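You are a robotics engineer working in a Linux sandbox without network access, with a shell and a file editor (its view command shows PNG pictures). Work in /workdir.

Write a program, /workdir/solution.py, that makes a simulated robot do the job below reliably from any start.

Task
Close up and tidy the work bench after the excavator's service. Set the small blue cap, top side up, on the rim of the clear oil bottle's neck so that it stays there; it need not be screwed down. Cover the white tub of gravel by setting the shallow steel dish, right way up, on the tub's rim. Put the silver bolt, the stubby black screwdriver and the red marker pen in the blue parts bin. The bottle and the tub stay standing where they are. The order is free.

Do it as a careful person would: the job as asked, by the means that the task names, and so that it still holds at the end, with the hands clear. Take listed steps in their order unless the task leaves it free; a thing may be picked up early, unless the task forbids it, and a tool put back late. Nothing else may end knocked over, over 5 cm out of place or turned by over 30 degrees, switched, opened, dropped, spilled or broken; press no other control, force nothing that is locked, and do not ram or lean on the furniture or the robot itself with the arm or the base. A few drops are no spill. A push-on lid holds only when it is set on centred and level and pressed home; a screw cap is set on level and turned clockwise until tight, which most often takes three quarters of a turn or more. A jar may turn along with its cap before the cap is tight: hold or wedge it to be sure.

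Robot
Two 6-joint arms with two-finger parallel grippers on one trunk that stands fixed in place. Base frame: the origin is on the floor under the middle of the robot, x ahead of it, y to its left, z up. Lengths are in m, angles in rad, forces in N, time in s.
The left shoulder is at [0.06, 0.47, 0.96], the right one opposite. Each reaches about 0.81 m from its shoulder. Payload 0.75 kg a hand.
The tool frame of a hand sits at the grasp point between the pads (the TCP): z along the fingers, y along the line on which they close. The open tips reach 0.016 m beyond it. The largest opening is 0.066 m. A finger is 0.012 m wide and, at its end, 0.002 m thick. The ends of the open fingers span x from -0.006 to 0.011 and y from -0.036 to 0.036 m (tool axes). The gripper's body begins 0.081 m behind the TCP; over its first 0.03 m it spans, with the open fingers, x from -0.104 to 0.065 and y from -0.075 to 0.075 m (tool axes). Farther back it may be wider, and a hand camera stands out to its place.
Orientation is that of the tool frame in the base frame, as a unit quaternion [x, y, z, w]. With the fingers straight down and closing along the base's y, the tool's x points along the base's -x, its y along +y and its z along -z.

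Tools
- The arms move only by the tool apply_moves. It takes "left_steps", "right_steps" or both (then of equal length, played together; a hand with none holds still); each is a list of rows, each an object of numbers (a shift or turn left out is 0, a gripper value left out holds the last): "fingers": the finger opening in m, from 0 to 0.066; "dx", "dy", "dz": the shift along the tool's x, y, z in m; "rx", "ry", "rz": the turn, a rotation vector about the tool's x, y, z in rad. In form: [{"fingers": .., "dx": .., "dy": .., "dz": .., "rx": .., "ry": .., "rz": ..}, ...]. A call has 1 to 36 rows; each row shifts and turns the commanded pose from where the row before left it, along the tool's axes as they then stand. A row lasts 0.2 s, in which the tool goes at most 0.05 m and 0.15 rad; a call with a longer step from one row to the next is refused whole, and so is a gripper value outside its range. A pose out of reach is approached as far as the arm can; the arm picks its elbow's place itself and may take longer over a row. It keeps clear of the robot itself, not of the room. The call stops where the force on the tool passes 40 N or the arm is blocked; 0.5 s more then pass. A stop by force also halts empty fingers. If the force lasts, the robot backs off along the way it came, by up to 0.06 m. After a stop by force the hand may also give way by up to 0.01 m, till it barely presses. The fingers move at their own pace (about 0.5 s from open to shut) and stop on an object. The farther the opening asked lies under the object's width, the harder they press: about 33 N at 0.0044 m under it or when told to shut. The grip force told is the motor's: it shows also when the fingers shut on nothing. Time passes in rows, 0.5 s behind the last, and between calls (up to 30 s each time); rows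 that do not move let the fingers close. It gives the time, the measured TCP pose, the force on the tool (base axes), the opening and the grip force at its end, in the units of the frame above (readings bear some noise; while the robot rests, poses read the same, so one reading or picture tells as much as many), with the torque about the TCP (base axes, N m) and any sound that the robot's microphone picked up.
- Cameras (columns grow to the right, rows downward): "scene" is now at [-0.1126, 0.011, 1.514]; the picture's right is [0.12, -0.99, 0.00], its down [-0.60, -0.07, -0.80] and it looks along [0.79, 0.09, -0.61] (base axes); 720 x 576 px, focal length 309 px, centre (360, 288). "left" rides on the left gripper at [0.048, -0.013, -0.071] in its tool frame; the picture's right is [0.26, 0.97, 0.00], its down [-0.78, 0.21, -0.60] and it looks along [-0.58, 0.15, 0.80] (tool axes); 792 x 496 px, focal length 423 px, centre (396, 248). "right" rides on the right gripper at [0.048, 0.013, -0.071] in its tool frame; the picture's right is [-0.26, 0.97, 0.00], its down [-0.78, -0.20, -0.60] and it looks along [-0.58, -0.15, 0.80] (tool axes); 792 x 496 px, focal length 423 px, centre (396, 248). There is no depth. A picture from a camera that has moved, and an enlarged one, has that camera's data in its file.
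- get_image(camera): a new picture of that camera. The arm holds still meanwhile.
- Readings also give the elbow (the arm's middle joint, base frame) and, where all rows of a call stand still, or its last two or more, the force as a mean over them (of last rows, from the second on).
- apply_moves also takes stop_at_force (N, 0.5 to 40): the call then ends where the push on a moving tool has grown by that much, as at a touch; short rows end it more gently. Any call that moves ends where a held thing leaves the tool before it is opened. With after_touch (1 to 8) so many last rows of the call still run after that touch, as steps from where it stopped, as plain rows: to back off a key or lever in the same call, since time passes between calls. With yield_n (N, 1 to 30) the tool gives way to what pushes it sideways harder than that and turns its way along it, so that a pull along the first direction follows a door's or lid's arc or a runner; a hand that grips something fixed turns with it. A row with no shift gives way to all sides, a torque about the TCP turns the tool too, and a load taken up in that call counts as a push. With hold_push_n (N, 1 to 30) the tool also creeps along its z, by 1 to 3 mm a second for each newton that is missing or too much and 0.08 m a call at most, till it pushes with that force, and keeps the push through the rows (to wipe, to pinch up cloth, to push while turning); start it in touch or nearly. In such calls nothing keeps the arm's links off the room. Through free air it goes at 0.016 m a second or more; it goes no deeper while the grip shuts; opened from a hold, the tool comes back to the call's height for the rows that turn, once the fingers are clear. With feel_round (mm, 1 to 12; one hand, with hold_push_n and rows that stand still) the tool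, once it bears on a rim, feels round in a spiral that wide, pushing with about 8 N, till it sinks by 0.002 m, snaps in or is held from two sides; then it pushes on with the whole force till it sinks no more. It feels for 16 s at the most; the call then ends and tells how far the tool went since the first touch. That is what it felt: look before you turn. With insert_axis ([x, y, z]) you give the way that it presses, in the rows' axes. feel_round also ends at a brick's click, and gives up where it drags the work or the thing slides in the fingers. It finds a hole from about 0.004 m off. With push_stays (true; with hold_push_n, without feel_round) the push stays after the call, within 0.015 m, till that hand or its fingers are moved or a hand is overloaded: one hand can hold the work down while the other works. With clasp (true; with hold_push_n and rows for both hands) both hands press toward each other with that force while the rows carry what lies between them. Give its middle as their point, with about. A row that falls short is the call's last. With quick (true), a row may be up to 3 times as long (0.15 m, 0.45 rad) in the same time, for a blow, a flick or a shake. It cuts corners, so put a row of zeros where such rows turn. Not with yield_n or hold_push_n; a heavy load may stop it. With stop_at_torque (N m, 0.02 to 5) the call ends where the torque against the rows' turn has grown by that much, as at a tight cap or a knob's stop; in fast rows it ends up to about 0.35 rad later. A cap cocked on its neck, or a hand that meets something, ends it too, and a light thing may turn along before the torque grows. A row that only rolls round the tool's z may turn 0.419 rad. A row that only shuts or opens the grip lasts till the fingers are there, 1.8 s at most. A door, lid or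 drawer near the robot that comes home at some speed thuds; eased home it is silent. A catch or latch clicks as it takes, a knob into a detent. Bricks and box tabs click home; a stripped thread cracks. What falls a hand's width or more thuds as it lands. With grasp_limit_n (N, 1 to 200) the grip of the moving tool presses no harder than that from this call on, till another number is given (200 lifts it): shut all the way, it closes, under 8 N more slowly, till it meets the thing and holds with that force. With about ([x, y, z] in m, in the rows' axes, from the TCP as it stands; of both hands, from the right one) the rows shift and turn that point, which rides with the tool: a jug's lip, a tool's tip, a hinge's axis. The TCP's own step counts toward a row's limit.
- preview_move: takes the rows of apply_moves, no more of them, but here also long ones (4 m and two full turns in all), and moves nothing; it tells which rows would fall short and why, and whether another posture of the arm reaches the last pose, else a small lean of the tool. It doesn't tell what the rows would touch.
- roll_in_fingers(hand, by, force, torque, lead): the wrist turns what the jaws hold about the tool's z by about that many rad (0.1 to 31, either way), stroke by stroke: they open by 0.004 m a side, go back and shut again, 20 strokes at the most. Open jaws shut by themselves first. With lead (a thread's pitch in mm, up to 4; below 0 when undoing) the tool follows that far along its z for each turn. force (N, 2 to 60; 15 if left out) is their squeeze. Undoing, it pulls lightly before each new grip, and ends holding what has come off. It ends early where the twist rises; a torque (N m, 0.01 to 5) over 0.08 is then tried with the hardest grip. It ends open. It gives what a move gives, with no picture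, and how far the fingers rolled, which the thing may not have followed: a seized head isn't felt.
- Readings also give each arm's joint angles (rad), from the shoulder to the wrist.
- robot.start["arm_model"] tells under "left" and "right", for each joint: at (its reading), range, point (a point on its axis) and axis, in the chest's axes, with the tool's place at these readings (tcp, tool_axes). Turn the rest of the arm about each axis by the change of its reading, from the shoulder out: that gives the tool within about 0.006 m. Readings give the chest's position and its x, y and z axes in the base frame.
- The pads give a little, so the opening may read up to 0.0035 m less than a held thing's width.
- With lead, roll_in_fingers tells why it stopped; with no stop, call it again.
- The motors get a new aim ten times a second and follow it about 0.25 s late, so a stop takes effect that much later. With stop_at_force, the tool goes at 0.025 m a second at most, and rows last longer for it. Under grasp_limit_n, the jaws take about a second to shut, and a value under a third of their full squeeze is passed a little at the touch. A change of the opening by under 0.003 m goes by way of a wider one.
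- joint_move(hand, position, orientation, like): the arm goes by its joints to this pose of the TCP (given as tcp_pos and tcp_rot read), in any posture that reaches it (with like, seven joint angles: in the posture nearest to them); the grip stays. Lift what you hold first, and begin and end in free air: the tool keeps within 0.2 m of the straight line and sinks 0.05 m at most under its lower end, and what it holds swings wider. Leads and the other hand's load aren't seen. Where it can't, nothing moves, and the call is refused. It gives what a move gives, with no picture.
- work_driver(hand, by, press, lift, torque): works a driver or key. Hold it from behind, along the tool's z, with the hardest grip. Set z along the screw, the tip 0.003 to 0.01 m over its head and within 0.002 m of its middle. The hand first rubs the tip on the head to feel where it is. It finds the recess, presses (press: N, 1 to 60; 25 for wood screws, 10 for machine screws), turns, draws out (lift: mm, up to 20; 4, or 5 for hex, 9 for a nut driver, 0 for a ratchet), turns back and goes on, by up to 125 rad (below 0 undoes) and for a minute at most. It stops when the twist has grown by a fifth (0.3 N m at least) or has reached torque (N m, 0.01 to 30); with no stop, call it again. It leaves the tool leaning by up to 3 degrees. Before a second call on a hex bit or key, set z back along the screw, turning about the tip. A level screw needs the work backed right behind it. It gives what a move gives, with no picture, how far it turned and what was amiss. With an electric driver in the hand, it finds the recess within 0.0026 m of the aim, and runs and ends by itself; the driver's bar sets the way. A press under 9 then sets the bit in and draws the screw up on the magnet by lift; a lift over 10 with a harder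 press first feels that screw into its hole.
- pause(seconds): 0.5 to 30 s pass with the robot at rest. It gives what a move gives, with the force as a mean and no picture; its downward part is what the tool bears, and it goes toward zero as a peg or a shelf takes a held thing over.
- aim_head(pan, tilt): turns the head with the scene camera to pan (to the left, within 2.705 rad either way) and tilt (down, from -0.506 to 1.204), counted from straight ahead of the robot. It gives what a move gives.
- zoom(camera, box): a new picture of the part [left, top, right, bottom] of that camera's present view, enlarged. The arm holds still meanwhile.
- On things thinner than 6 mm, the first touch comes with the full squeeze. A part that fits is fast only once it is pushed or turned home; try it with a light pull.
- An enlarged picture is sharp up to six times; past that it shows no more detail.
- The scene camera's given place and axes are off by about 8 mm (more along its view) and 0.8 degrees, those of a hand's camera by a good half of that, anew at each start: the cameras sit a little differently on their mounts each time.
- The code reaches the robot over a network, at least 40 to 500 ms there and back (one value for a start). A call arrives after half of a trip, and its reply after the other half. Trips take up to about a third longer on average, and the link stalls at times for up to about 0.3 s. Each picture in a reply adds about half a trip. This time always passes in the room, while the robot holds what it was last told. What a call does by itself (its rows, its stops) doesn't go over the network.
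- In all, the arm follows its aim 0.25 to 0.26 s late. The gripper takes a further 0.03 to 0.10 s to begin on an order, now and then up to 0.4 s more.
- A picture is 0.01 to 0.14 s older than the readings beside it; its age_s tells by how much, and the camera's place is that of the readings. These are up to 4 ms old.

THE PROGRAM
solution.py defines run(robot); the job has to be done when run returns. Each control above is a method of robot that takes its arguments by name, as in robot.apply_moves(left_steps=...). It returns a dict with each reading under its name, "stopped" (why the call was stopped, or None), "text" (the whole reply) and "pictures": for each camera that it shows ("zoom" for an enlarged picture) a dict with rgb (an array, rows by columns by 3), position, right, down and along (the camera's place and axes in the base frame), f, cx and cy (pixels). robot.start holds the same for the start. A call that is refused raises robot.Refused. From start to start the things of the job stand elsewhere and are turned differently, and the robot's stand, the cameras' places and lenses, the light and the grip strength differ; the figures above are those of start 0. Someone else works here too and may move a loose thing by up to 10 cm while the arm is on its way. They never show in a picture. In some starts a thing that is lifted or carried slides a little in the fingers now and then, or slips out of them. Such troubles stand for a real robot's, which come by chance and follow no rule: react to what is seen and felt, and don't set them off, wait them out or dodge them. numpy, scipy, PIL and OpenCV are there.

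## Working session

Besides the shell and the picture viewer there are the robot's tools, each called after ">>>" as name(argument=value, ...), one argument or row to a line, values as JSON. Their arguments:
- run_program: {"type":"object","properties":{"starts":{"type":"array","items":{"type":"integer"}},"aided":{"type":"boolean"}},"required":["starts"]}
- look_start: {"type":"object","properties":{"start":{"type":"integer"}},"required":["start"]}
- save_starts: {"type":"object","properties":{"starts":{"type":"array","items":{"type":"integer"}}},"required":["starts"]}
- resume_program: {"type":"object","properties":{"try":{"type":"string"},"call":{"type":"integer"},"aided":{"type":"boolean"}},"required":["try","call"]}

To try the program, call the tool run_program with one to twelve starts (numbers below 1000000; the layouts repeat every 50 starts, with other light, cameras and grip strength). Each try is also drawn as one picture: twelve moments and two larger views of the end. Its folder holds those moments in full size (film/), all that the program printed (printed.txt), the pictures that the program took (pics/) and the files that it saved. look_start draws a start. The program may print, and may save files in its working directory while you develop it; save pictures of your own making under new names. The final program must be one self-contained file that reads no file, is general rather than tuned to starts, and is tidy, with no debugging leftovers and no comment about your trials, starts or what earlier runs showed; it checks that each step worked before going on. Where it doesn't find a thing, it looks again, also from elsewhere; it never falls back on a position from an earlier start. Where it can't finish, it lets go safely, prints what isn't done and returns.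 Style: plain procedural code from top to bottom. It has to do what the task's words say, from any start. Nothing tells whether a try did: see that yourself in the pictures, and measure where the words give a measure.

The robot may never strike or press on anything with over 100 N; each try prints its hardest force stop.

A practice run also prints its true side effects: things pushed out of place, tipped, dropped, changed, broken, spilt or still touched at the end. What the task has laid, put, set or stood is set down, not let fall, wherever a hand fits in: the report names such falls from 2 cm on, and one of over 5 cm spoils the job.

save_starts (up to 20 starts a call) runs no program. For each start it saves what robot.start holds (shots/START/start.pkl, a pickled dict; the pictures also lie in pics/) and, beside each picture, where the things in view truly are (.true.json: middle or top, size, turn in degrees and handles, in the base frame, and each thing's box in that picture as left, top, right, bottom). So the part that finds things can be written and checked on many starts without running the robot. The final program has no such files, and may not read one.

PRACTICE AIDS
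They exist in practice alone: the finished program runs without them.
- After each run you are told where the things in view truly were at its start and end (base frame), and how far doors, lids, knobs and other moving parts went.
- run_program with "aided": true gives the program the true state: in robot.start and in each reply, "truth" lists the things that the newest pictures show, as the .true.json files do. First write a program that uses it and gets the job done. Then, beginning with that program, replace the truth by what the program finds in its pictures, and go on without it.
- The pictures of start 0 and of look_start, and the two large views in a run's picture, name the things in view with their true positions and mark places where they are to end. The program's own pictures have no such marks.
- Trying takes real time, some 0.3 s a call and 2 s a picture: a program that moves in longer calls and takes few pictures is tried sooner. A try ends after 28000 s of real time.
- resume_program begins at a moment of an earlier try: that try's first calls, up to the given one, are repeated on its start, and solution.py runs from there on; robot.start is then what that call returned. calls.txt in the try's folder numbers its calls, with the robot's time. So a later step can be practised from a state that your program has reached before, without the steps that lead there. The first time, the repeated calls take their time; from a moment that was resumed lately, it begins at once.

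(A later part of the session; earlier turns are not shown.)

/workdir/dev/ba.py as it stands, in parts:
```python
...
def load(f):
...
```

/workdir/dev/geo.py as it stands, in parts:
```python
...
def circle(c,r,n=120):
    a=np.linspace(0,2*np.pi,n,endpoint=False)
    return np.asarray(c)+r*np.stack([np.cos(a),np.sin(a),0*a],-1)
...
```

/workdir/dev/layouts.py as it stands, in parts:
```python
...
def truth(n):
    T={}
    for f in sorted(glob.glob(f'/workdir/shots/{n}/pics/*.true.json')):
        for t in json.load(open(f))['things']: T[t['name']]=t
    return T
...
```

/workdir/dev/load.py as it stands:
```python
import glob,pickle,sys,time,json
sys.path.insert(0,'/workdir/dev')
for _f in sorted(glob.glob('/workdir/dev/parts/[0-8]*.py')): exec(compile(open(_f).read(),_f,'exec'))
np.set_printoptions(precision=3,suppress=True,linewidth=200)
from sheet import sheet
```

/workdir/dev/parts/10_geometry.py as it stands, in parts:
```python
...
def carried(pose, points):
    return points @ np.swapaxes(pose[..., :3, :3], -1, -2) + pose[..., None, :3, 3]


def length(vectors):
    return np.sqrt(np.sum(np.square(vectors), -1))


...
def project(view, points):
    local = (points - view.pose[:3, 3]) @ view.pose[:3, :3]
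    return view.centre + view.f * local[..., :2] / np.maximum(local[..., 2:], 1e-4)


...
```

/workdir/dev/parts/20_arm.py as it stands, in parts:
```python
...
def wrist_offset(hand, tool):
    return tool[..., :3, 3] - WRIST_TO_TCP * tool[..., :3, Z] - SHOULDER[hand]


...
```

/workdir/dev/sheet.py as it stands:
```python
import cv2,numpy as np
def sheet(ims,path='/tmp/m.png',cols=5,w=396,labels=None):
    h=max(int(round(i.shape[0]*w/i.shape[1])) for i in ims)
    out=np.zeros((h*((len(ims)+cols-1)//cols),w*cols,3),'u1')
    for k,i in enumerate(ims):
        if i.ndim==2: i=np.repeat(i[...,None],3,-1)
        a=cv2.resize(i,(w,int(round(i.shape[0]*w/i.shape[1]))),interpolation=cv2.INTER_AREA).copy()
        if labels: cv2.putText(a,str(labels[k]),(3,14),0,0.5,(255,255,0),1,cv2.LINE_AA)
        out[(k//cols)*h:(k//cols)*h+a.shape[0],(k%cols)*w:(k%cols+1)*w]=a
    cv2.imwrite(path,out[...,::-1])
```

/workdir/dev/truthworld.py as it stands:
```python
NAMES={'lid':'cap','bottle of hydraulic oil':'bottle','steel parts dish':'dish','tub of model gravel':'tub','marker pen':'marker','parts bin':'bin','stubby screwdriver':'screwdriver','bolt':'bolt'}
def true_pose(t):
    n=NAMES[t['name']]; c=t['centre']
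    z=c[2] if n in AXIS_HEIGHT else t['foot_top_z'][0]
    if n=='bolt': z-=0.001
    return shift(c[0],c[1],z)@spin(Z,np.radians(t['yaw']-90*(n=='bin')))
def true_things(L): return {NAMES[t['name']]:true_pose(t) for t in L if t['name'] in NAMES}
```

>>> run_program(
  starts=[3],
  aided=true,
)

```text
start 3: the program ran to its end; ended at 755 s after 247 calls; force stops 1, the hardest at 40 N; side effects: parts bin was pushed out of place; oil bottle/cap is still touched; marker pen was let fall 3 cm into its place; picture: runs/010_start3/film.png
truly, at the start (base frame, m): lid middle [0.44, -0.4, 0.908], turned -90.0 degrees; bottle of hydraulic oil middle [0.532, -0.3, 0.994], turned 35.0 degrees; steel parts dish middle [0.52, 0.06, 0.921], turned -90.0 degrees; tub of model gravel middle [0.493, -0.106, 0.943], turned -25.0 degrees; marker pen middle [0.428, 0.427, 0.909], turned -103.0 degrees; parts bin middle [0.388, 0.248, 0.962], turned 94.0 degrees; stubby screwdriver middle [0.365, 0.046, 0.916], turned 59.0 degrees; bolt middle [0.304, -0.029, 0.909], turned 178.0 degrees; kitchen scale tare button middle [0.534, 0.455, 0.919], slid to -0.0 (shut 0.0, open 0.002); kitchen scale middle [0.62, 0.51, 0.909], turned -90.0 degrees; left bench drawer middle [0.418, 0.315, 0.789], slid to 0.0 (shut 0.0, open 0.34); right bench drawer middle [0.418, -0.27, 0.789], slid to 0.0 (shut 0.0, open 0.34)
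truly, at the end (base frame, m): lid middle [0.295, -0.472, 1.151], turned 1.0 degrees; bottle of hydraulic oil middle [0.532, -0.3, 0.994], turned 35.0 degrees; steel parts dish middle [0.492, -0.102, 0.996], turned -80.0 degrees; tub of model gravel middle [0.498, -0.108, 0.943], turned -18.0 degrees; marker pen middle [0.307, 0.353, 0.913], turned -159.0 degrees; parts bin middle [0.302, 0.339, 0.962], turned 115.0 degrees; stubby screwdriver middle [0.299, 0.333, 0.927], turned 116.0 degrees; bolt middle [0.328, 0.385, 0.922], turned -70.0 degrees; kitchen scale tare button middle [0.534, 0.455, 0.919], slid to -0.0 (shut 0.0, open 0.002); kitchen scale middle [0.62, 0.51, 0.909], turned -90.0 degrees; left bench drawer middle [0.418, 0.315, 0.789], slid to 0.0 (shut 0.0, open 0.34); right bench drawer middle [0.418, -0.27, 0.789], slid to 0.0 (shut 0.0, open 0.34)
truly, parts that move: kitchen scale tare button slides from 0 (shut) to 2 (open) mm: -0 at the start, -0 to -0 on the way, -0 at the end; left bench drawer slides from 0 (shut) to 340 (open) mm: 0 at the start, 0 to 0 on the way, 0 at the end; right bench drawer slides from 0 (shut) to 340 (open) mm: 0 at the start, 0 to 0 on the way, 0 at the end; charger start key slides from 0 (shut) to 2 (open) mm: -0 at the start, -0 to -0 on the way, -0 at the end; oil flow dial turns from -120 (shut) to 120 (open) degrees: 0 at the start, 0 to 0 on the way, 0 at the end; transmitter power switch slides from -12 (shut) to 0 (open) mm: -0 at the start, -0 to -0 on the way, -0 at the end; left stick turns from 0 (shut) to 25 (open) degrees: 0 at the start, 0 to 0 on the way, 0 at the end; right stick turns from 0 (shut) to 25 (open) degrees: 0 at the start, 0 to 0 on the way, 0 at the end
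0.0094]
[185 t=558]      truth dish [0.52, 0.06, 0.921] -90.0 0 [0.9, 0.942] 
[186 t=564] gap 0.0043
[187 t=564]      truth dish [0.519, 0.069, 0.922] -82.0 1 [0.899, 0.945]  off [-1.683   9.7453 -0.3449]
[189 t=569]      truth dish [0.516, 0.067, 0.928] -83.0 4 [0.901, 0.956]  off [ -2.3081   9.1322 -10.2363]
[189 t=569] gap lifted 0.0043
[191 t=580]      truth dish [0.523, -0.032, 1.024] -83.0 23 [0.964, 1.083]  off [  2.9945   5.4985 -43.356 ]
[194 t=590]      truth dish [0.483, -0.137, 1.029] -76.0 36 [0.958, 1.1]  off [  6.6969   9.1596 -56.4954]
[197 t=598]      truth dish [0.486, -0.127, 1.016] -65.0 23 [0.961, 1.07]  off [ 12.705   13.1641 -29.844 ]
[205 t=617]      truth dish [0.492, -0.102, 1.004] -81.0 4 [0.978, 1.031]  off [-1.706   8.0094 -9.6674]
[211 t=630] at place [ 0.0017  0.0005  0.0017 -0.0003  0.0088  0.0017] gap 0.0043 aim [ 0.494 -0.108  0.985]
[212 t=630]      truth dish [0.494, -0.101, 1.0] -80.0 3 [0.974, 1.025]  off [-0.7886  8.5799 -8.2192]
[215 t=638]      truth dish [0.492, -0.102, 0.996] -80.0 0 [0.975, 1.017] 
[217 t=647]      truth dish [0.492, -0.102, 0.996] -80.0 0 [0.975, 1.017] 
[217 t=647] cap right cost 0.0655 worst 0.2522 [-0.0168  0.5044  0.1102 -0.6409  0.2619 -0.7832 -0.4178 -0.2756 -0.1291] [0. 0.]
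[221 t=666]      truth cap [0.44, -0.4, 0.908] -90.0 0 [0.9, 0.916] 
[223 t=674]      truth cap [0.44, -0.4, 0.908] -90.0 0 [0.9, 0.916] 
[225 t=683]      truth cap [0.44, -0.4, 0.908] -90.0 0 [0.9, 0.916] 
[227 t=693] at grip [-0.0001  0.0003 -0.     -0.0018 -0.0016  0.005 ]
[228 t=693]      truth cap [0.44, -0.4, 0.908] -90.0 0 [0.9, 0.916] 
[229 t=703] gap 0.0324
[230 t=703]      truth cap [0.439, -0.4, 0.908] -90.0 0 [0.9, 0.916]  off [-1.4814 -0.7146 -0.2682]
[232 t=712]      truth cap [0.442, -0.4, 0.933] -91.0 1 [0.924, 0.941]  off [-1.9687 -0.5981 -1.1575]
[232 t=712] gap lifted 0.0324
[234 t=723]      truth cap [0.47, -0.387, 1.106] -96.0 15 [1.092, 1.119]  off [-0.7138  0.9305 -5.6257]
[237 t=736]      truth cap [0.494, -0.353, 1.101] -114.0 34 [1.083, 1.119]  off [  0.1879   3.2383 -10.2808]
   TEXT 239 time: 746.3 | left_tcp_pos: [0.2954, 0.47, 1.1657] | left_tcp_rot: [0.003, 1.0, -0.003, 0.008] | left_ft_force: [0.6, 0.6, 0.3] | left_ft_torque: [0.02, -0.02, 0.04] | le []
[239 t=746] SETBACK the right arm was stopped: stopped in row 6 (right hand): the force on the tool passed its limit at 40 N (the readings are from after the stop); the commanded pose is now the measured one
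cpu 373.830703023 pictures 92
```

```bash
cd /workdir; head -c 9000 runs/010_start3/printed.txt | cut -c1-190; ls runs/010_start3/pics | head -5
```

```text
[41 t=101] scene [0.0004 0.0057 0.0012 0.0031 0.0007 0.0087] [(5, array([1., 1., 1., 1., 1.])), (6, array([1. , 1. , 1. , 1. , 1. , 0.9]))]
[41 t=101] left [-0.0071  0.0007 -0.0033  0.0018 -0.0383 -0.0119 -0.0026  0.0003 -0.0013  0.0027  0.0011  0.0086 -0.0031  0.0047  0.0022]
[41 t=101] right [-0.0014  0.0008 -0.0043 -0.0157  0.028   0.0314  0.0043 -0.0001 -0.0014 -0.0039  0.0036 -0.0041 -0.0027 -0.0041 -0.0002]
[41 t=101] marker left cost 0.9663 worst 0.7598 [-1.     -0.4823 -0.041  -0.8469  0.0932  0.2655  0.6346  0.0103 -0.9924] [0.1345 0.7598]
[44 t=112]      truth marker [0.428, 0.427, 0.909] -103.0 0 [0.9, 0.918] 
[46 t=116]      truth marker [0.428, 0.427, 0.909] -103.0 0 [0.9, 0.918] 
[48 t=122]      truth marker [0.428, 0.427, 0.909] -103.0 0 [0.9, 0.918] 
[52 t=131] at grip [-0.0001  0.0004  0.0004  0.0005  0.0059 -0.0086]
[53 t=131]      truth marker [0.426, 0.427, 0.909] -102.0 0 [0.9, 0.918] 
[54 t=136] gap 0.0156
[55 t=136]      truth marker [0.42, 0.429, 0.909] -103.0 1 [0.9, 0.919]  off [-6.353   2.4537 -0.3631]
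[57 t=140]      truth marker [0.421, 0.43, 0.925] -103.0 1 [0.916, 0.935]  off [-6.0364  2.8401 -0.2576]
[57 t=140] gap lifted 0.0156
[59 t=151]      truth marker [0.349, 0.268, 1.02] 162.0 43 [0.967, 1.073]  off [-4.9334  1.9838  0.1105]
[61 t=157]      truth marker [0.324, 0.29, 0.967] 164.0 33 [0.923, 1.011]  off [-5.0503  2.263  -0.0176]
[63 t=165]      truth marker [0.342, 0.274, 1.019] 162.0 42 [0.967, 1.071]  off [-4.9372  1.7168 -0.1727]
[65 t=173]      truth marker [0.317, 0.294, 0.967] 165.0 33 [0.922, 1.012]  off [-5.1199  1.9069  0.005 ]
[67 t=183]      truth marker [0.335, 0.28, 1.023] 162.0 42 [0.97, 1.075]  off [-4.6593  1.6678  0.0975]
[69 t=192]      truth marker [0.312, 0.294, 0.971] 164.0 34 [0.925, 1.016]  off [-4.4944  1.2564  0.1253]
[71 t=202]      truth marker [0.28, 0.275, 0.936] -178.0 22 [0.901, 0.97]  off [-4.5073  1.7217  0.3548]
[75 t=214]      truth marker [0.334, 0.27, 0.946] -169.0 21 [0.913, 0.979]  off [-5.2754  1.8819  0.9492]
[79 t=223] at place [ 0.0002 -0.0004 -0.0001  0.0031  0.0018 -0.0021] gap 0.0155 aim [0.3392 0.2684 0.9406]
[80 t=223]      truth marker [0.334, 0.269, 0.942] -169.0 21 [0.909, 0.975]  off [-5.0362  1.6323  1.1497]
[82 t=230]      truth marker [0.342, 0.271, 0.913] -169.0 0 [0.904, 0.922] 
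[84 t=235]      truth marker [0.342, 0.271, 0.913] -169.0 0 [0.904, 0.922] 
[84 t=235] screwdriver left cost 0.1111 worst 0.1723 [ 0.7299 -0.2299 -0.4277  0.4308 -0.0409 -0.0903  0.6051  0.4002 -1.    ] [0.125 0.157]
[87 t=253]      truth screwdriver [0.365, 0.046, 0.916] 59.0 0 [0.9, 0.933] 
[89 t=261]      truth screwdriver [0.365, 0.046, 0.916] 59.0 0 [0.9, 0.933] 
[91 t=267]      truth screwdriver [0.365, 0.046, 0.916] 59.0 0 [0.9, 0.933] 
[93 t=274] at grip [ 0.0005 -0.0003  0.0001 -0.0001  0.0029 -0.0022]
[94 t=274]      truth screwdriver [0.365, 0.046, 0.916] 59.0 0 [0.9, 0.933] 
[95 t=279] gap 0.0336
[96 t=279]      truth screwdriver [0.364, 0.047, 0.917] 57.0 1 [0.9, 0.933]  off [-1.7745  0.748   0.9162]
[98 t=286]      truth screwdriver [0.365, 0.048, 0.929] 56.0 1 [0.911, 0.946]  off [-1.1986  0.9512  1.0681]
[98 t=286] gap lifted 0.0336
[100 t=298]      truth screwdriver [0.337, 0.26, 1.027] 108.0 33 [0.99, 1.064]  off [-2.8214  1.7505 -0.6226]
[102 t=308]      truth screwdriver [0.33, 0.281, 0.964] 106.0 40 [0.924, 1.003]  off [-3.4554  2.6774 -0.772 ]
[104 t=317]      truth screwdriver [0.315, 0.299, 0.937] 100.0 44 [0.909, 0.965]  off [-0.0929  3.2774  6.7894]
[106 t=328]      truth screwdriver [0.322, 0.292, 1.033] 109.0 27 [1.006, 1.061]  off [-1.5256  3.176   9.1404]
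[108 t=335]      truth screwdriver [0.324, 0.308, 0.973] 104.0 32 [0.948, 0.998]  off [-1.0936  3.2089  8.917 ]
[110 t=341]      truth screwdriver [0.301, 0.328, 0.937] 101.0 44 [0.91, 0.963]  off [0.5536 3.9058 8.3769]
[112 t=348]      truth screwdriver [0.309, 0.319, 1.036] 114.0 26 [1.008, 1.063]  off [-2.0741  3.0369 10.283 ]
[114 t=356]      truth screwdriver [0.307, 0.336, 0.973] 108.0 31 [0.947, 0.999]  off [-2.003   3.4002 10.0404]
[116 t=363]      truth screwdriver [0.29, 0.357, 0.937] 105.0 44 [0.911, 0.963]  off [0.5217 4.3669 8.4559]
[120 t=378]      truth screwdriver [0.298, 0.336, 0.942] 116.0 18 [0.92, 0.964]  off [-4.4522  3.3879 10.5841]
[125 t=389] at place [-0.0004 -0.0007 -0.0006  0.0021 -0.0028  0.0024] gap 0.0331 aim [0.3015 0.3328 0.9265]
[126 t=389]      truth screwdriver [0.298, 0.336, 0.938] 117.0 18 [0.916, 0.959]  off [-3.8304  3.7396 10.7527]
[128 t=395]      truth screwdriver [0.299, 0.333, 0.927] 116.0 17 [0.898, 0.956] 
[130 t=402]      truth screwdriver [0.299, 0.333, 0.927] 116.0 17 [0.898, 0.956] 
[130 t=402] bolt left cost 1.3487 worst 0.8719 [-0.4223  0.484   0.1736 -0.4414  0.4969  0.4819 -0.3917  0.2168 -0.7823] [0.3971 0.3912]
[133 t=425]      truth bolt [0.304, -0.029, 0.909] 178.0 0 [0.9, 0.917] 
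[135 t=435]      truth bolt [0.304, -0.029, 0.909] 178.0 0 [0.9, 0.917] 
[137 t=444]      truth bolt [0.304, -0.029, 0.909] 178.0 0 [0.9, 0.917] 
[145 t=459] at grip [ 0.0018 -0.0001  0.0018  0.      0.0052 -0.0012]
[146 t=459]      truth bolt [0.304, -0.029, 0.909] 178.0 0 [0.9, 0.917] 
[147 t=464] gap 0.0086
[148 t=464]      truth bolt [0.304, -0.024, 0.909] 177.0 4 [0.899, 0.918]  off [-0.1671  4.9466 -0.1728]
[150 t=471]      truth bolt [0.303, -0.021, 0.918] 178.0 3 [0.909, 0.927]  off [-0.2757  5.2305 -0.25  ]
[150 t=471] gap lifted 0.0086
[152 t=480]      truth bolt [0.327, 0.379, 1.06] -71.0 20 [1.042, 1.077]  off [-9.84    4.1785 -1.2839]
[154 t=484]      truth bolt [0.327, 0.382, 0.989] -70.0 19 [0.971, 1.007]  off [-9.58    3.4128 -1.8908]
[156 t=488]      truth bolt [0.332, 0.38, 0.944] -70.0 16 [0.928, 0.96]  off [-9.3949  3.8687 -1.4475]
[159 t=494]      truth bolt [0.326, 0.387, 0.931] -71.0 21 [0.914, 0.949]  off [-9.2641  3.7381 -2.4069]
[164 t=501] at place [ 0.001   0.0008  0.0007 -0.0002  0.0032  0.0044] gap 0.0086 aim [0.3345 0.3834 0.9267]
[165 t=501]      truth bolt [0.325, 0.386, 0.924] -71.0 21 [0.907, 0.942]  off [-9.6175  4.0375 -2.4637]
[167 t=505]      truth bolt [0.328, 0.385, 0.922] -70.0 20 [0.903, 0.94] 
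[169 t=508]      truth bolt [0.328, 0.385, 0.922] -70.0 20 [0.903, 0.94] 
[169 t=508] dish right cost 0.387 worst 0.4425 [ 0.9627 -0.8851  0.0002 -0.4052  0.8078 -0.7571  0.0385 -0.739  -0.7916] [0.3755 0.    ]
[173 t=533]      truth dish [0.52, 0.06, 0.921] -90.0 0 [0.9, 0.942] 
[175 t=539]      truth dish [0.52, 0.06, 0.921] -90.0 0 [0.9, 0.942] 
[177 t=545]      truth dish [0.52, 0.06, 0.921] -90.0 0 [0.9, 0.942] 
[184 t=558] at grip [ 0.0017 -0.0003  0.0015  0.0013  0.0036  0.0094]
[185 t=558]      truth dish [0.52, 0.06, 0.921] -90.0 0 [0.9, 0.942] 
[186 t=564] gap 0.0043
[187 t=564]      truth dish [0.519, 0.069, 0.922] -82.0 1 [0.899, 0.945]  off [-1.683   9.7453 -0.3449]
[189 t=569]      truth dish [0.516, 0.067, 0.928] -83.0 4 [0.901, 0.956]  off [ -2.3081   9.1322 -10.2363]
[189 t=569] gap lifted 0.0043
[191 t=580]      truth dish [0.523, -0.032, 1.024] -83.0 23 [0.964, 1.083]  off [  2.9945   5.4985 -43.356 ]
[194 t=590]      truth dish [0.483, -0.137, 1.029] -76.0 36 [0.958, 1.1]  off [  6.6969   9.1596 -56.4954]
[197 t=598]      truth dish [0.486, -0.127, 1.016] -65.0 23 [0.961, 1.07]  off [ 12.705   13.1641 -29.844 ]
[205 t=617]      truth dish [0.492, -0.102, 1.004] -81.0 4 [0.978, 1.031]  off [-1.706   8.0094 -9.6674]
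[211 t=630] at place [ 0.0017  0.0005  0.0017 -0.0003  0.0088  0.0017] gap 0.0043 aim [ 0.494 -0.108  0.985]
[212 t=630]      truth dish [0.494, -0.101, 1.0] -80.0 3 [0.974, 1.025]  off [-0.7886  8.5799 -8.2192]
[215 t=638]      truth dish [0.492, -0.102, 0.996] -80.0 0 [0.975, 1.017] 
[217 t=647]      truth dish [0.492, -0.102, 0.996] -80.0 0 [0.975, 1.017] 
[217 t=647] cap right cost 0.0655 worst 0.2522 [-0.0168  0.5044  0.1102 -0.6409  0.2619 -0.7832 -0.4178 -0.2756 -0.1291] [0. 0.]
[221 t=666]      truth cap [0.44, -0.4, 0.908] -90.0 0 [0.9, 0.916] 
[223 t=674]      truth cap [0.44, -0.4, 0.908] -90.0 0 [0.9, 0.916] 
[225 t=683]      truth cap [0.44, -0.4, 0.908] -90.0 0 [0.9, 0.916] 
[227 t=693] at grip [-0.0001  0.0003 -0.     -0.0018 -0.0016  0.005 ]
[228 t=693]      truth cap [0.44, -0.4, 0.908] -90.0 0 [0.9, 0.916] 
[229 t=703] gap 0.0324
[230 t=703]      truth cap [0.439, -0.4, 0.908] -90.0 0 [0.9, 0.916]  off [-1.4814 -0.7146 -0.2682]
[232 t=712]      truth cap [0.442, -0.4, 0.933] -91.0 1 [0.924, 0.941]  off [-1.9687 -0.5981 -1.1575]
[232 t=712] gap lifted 0.0324
[234 t=723]      truth cap [0.47, -0.387, 1.106] -96.0 15 [1.092, 1.119]  off [-0.7138  0.9305 -5.6257]
[237 t=736]      truth cap [0.494, -0.353, 1.101] -114.0 34 [1.083, 1.119]  off [  0.1879   3.2383 -10.2808]
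   TEXT 239 time: 746.3 | left_tcp_pos: [0.2954, 0.47, 1.1657] | left_tcp_rot: [0.003, 1.0, -0.003, 0.008] | left_ft_force: [0.6, 0.6, 0.3] | left_ft_torque: [0.02, -0.02, 0.04] | le []
[239 t=746] SETBACK the right arm was stopped: stopped in row 6 (right hand): the force on the tool passed its limit at 4
000_left.json
000_left.png
000_right.json
000_right.png
000_scene.json
```

View /workdir/runs/010_start3/film.png

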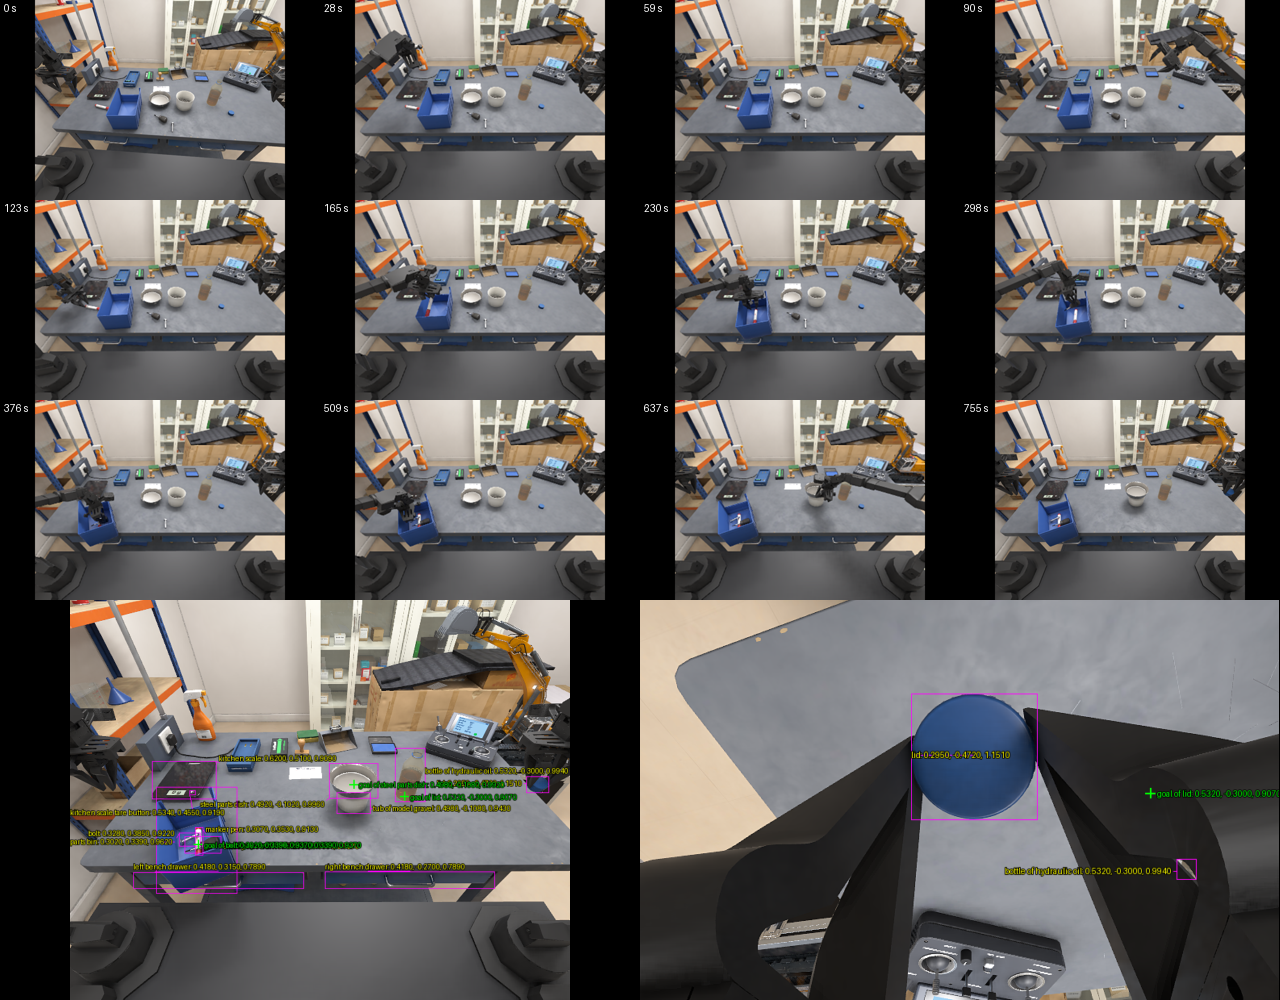

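```bash
cd /workdir; cat >> dev/load.py <<'E'
exec(open('/workdir/dev/truthworld.py').read())
def readlog(run):
    L=pickle.load(open(f'/workdir/runs/{run}/log.pkl','rb')); out=[]
    for d in L:
        v=SimpleNamespace(**d); v.png=v.rgb; v.rgb=None; v.hand=v.arm; out.append(v)
    return out
def img(v):
    if v.rgb is None: v.rgb=cv2.imdecode(v.png,1)
    return v.rgb
def draw(im,v,P,col=(255,0,0),closed=False,dots=False):
    uv=np.round(project(v,P).clip(-9999,9999)*16).astype('i4')
    if dots:
        for p in uv: cv2.circle(im,tuple(map(int,p)),24,col,-1,cv2.LINE_AA,4)
    else: cv2.polylines(im,[uv],closed,col,1,cv2.LINE_AA,4)
E
tail -8 runs/010_start3/calls.txt | cut -c1-300; python - <<'E'
exec(open('/workdir/dev/load.py').read())
L=readlog('010_start3')
for v in L:
    if v.hand and v.tag in('cap','dish'):
        a=v.arms[v.hand]; s=''
        if a['load']:
            P=a['tool']@a['load_pose']; t=[t for k,t in v.truth.items() if NAMES.get(k)==a['load']][0]
            c=carried(P,np.array([[0,0,0.021 if a['load']=='dish' else 0.008]]))[0]
            s=f"pred tilt {np.degrees(np.arccos(P[2,2])):.0f} true {t['tilt']} off {(np.array(t['centre'])-c)*1000}"
        print(v.n,v.tag,a['joints'],'reach %.3f'%length(wrist_offset(v.hand,a['tool'])),s)
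for v in L:
    if v.tag in('marker','screwdriver','bolt'): print(v.n,v.truth['parts bin']['centre'][:2],v.truth['parts bin']['yaw'],end='; ')
S=[v for v in L if v.n in (177,185,187,189,191,192,194,195,212,213,217,218)]
sheet([img(v) for v in S],cols=3,w=640,labels=[v.n for v in S])
E
```

```text
240 747.4 s apply_moves
241 752.8 s apply_moves
242 753.0 s zoom
243 753.4 s zoom
244 754.0 s zoom
245 754.4 s zoom
246 754.8 s zoom
247 755.2 s zoom
173 dish [ 0.895  0.691  0.929  0.419  0.541 -0.87 ] reach 0.544 
175 dish [ 0.931  0.787  0.892  0.219  0.616 -0.757] reach 0.549 
177 dish [ 0.928  0.896  0.767  0.149  0.791 -0.687] reach 0.564 
185 dish [ 0.924  0.936  0.793  0.157  0.732 -0.714] reach 0.561 
187 dish [ 0.922  0.932  0.796  0.153  0.73  -0.709] reach 0.561 pred tilt 0 true 1 off [-1.673  9.693  1.655]
189 dish [ 0.924  0.928  0.753  0.145  0.795 -0.698] reach 0.566 pred tilt 1 true 4 off [-2.529  8.76  -4.232]
191 dish [ 0.656  0.666  0.867  0.608  1.092 -0.944] reach 0.552 pred tilt 19 true 23 off [-2.901  8.93  -3.217]
194 dish [ 0.452  0.61   0.865  0.711  1.598 -1.046] reach 0.553 pred tilt 33 true 36 off [-4.628  8.992 -3.179]
197 dish [ 0.467  0.61   0.942  0.692  1.559 -1.185] reach 0.543 pred tilt 30 true 23 off [ 2.267 11.962  6.973]
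205 dish [ 0.701  0.357  1.42   0.379  0.755 -1.089] reach 0.462 pred tilt 1 true 4 off [-1.778  7.831 -4.667]
212 dish [ 0.702  0.363  1.431  0.38   0.735 -1.09 ] reach 0.460 pred tilt 0 true 3 off [-0.814  8.413 -3.218]
215 dish [ 0.702  0.349  1.436  0.388  0.728 -1.095] reach 0.459 
217 dish [ 0.715  0.306  1.387  0.357  0.796 -1.057] reach 0.468 
221 cap [-0.052  0.241  1.377  0.453  1.497  1.516] reach 0.471 
223 cap [-0.053  0.267  1.56   0.454  1.308  1.432] reach 0.434 
225 cap [-0.051  0.326  1.664  0.482  1.174  1.353] reach 0.412 
228 cap [-0.05   0.363  1.711  0.495  1.089  1.321] reach 0.402 
230 cap [-0.051  0.364  1.715  0.495  1.088  1.32 ] reach 0.401 pred tilt 0 true 0 off [-1.465 -0.729 -0.268]
232 cap [-0.052  0.33   1.671  0.483  1.146  1.354] reach 0.411 pred tilt 1 true 1 off [-1.846 -0.604 -0.157]
234 cap [0.076 0.467 0.847 0.268 1.872 1.892] reach 0.555 pred tilt 15 true 15 off [-2.052 -0.577  0.632]
237 cap [ 0.274  0.78   0.342 -0.016  2.183  2.337] reach 0.600 pred tilt 34 true 34 off [-2.697 -0.156  1.074]
44 [0.388, 0.248] 94.0; 46 [0.388, 0.248] 94.0; 48 [0.388, 0.248] 94.0; 53 [0.388, 0.248] 94.0; 55 [0.388, 0.248] 94.0; 57 [0.388, 0.248] 94.0; 59 [0.388, 0.248] 94.0; 61 [0.381, 0.252] 94.0; 63 [0.38, 0.252] 94.0; 65 [0.374, 0.256] 94.0; 67 [0.373, 0.256] 94.0; 69 [0.37, 0.257] 95.0; 71 [0.334, 0.252] 104.0; 75 [0.334, 0.252] 104.0; 80 [0.334, 0.252] 104.0; 82 [0.334, 0.252] 104.0; 84 [0.334, 0.252] 104.0; 87 [0.334, 0.252] 104.0; 89 [0.334, 0.252] 104.0; 91 [0.334, 0.252] 104.0; 94 [0.334, 0.252] 104.0; 96 [0.334, 0.252] 104.0; 98 [0.334, 0.252] 104.0; 100 [0.334, 0.252] 104.0; 102 [0.334, 0.252] 104.0; 104 [0.324, 0.28] 106.0; 106 [0.323, 0.281] 107.0; 108 [0.323, 0.284] 107.0; 110 [0.313, 0.309] 111.0; 112 [0.312, 0.31] 111.0; 114 [0.311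, 0.313] 111.0; 116 [0.303, 0.339] 115.0; 120 [0.302, 0.339] 115.0; 126 [0.302, 0.339] 115.0; 128 [0.302, 0.339] 115.0; 130 [0.302, 0.339] 115.0; 133 [0.302, 0.339] 115.0; 135 [0.302, 0.339] 115.0; 137 [0.302, 0.339] 115.0; 146 [0.302, 0.339] 115.0; 148 [0.302, 0.339] 115.0; 150 [0.302, 0.339] 115.0; 152 [0.302, 0.339] 115.0; 154 [0.302, 0.339] 115.0; 156 [0.302, 0.339] 115.0; 159 [0.302, 0.339] 115.0; 165 [0.302, 0.339] 115.0; 167 [0.302, 0.339] 115.0; 169 [0.302, 0.339] 115.0; 
```

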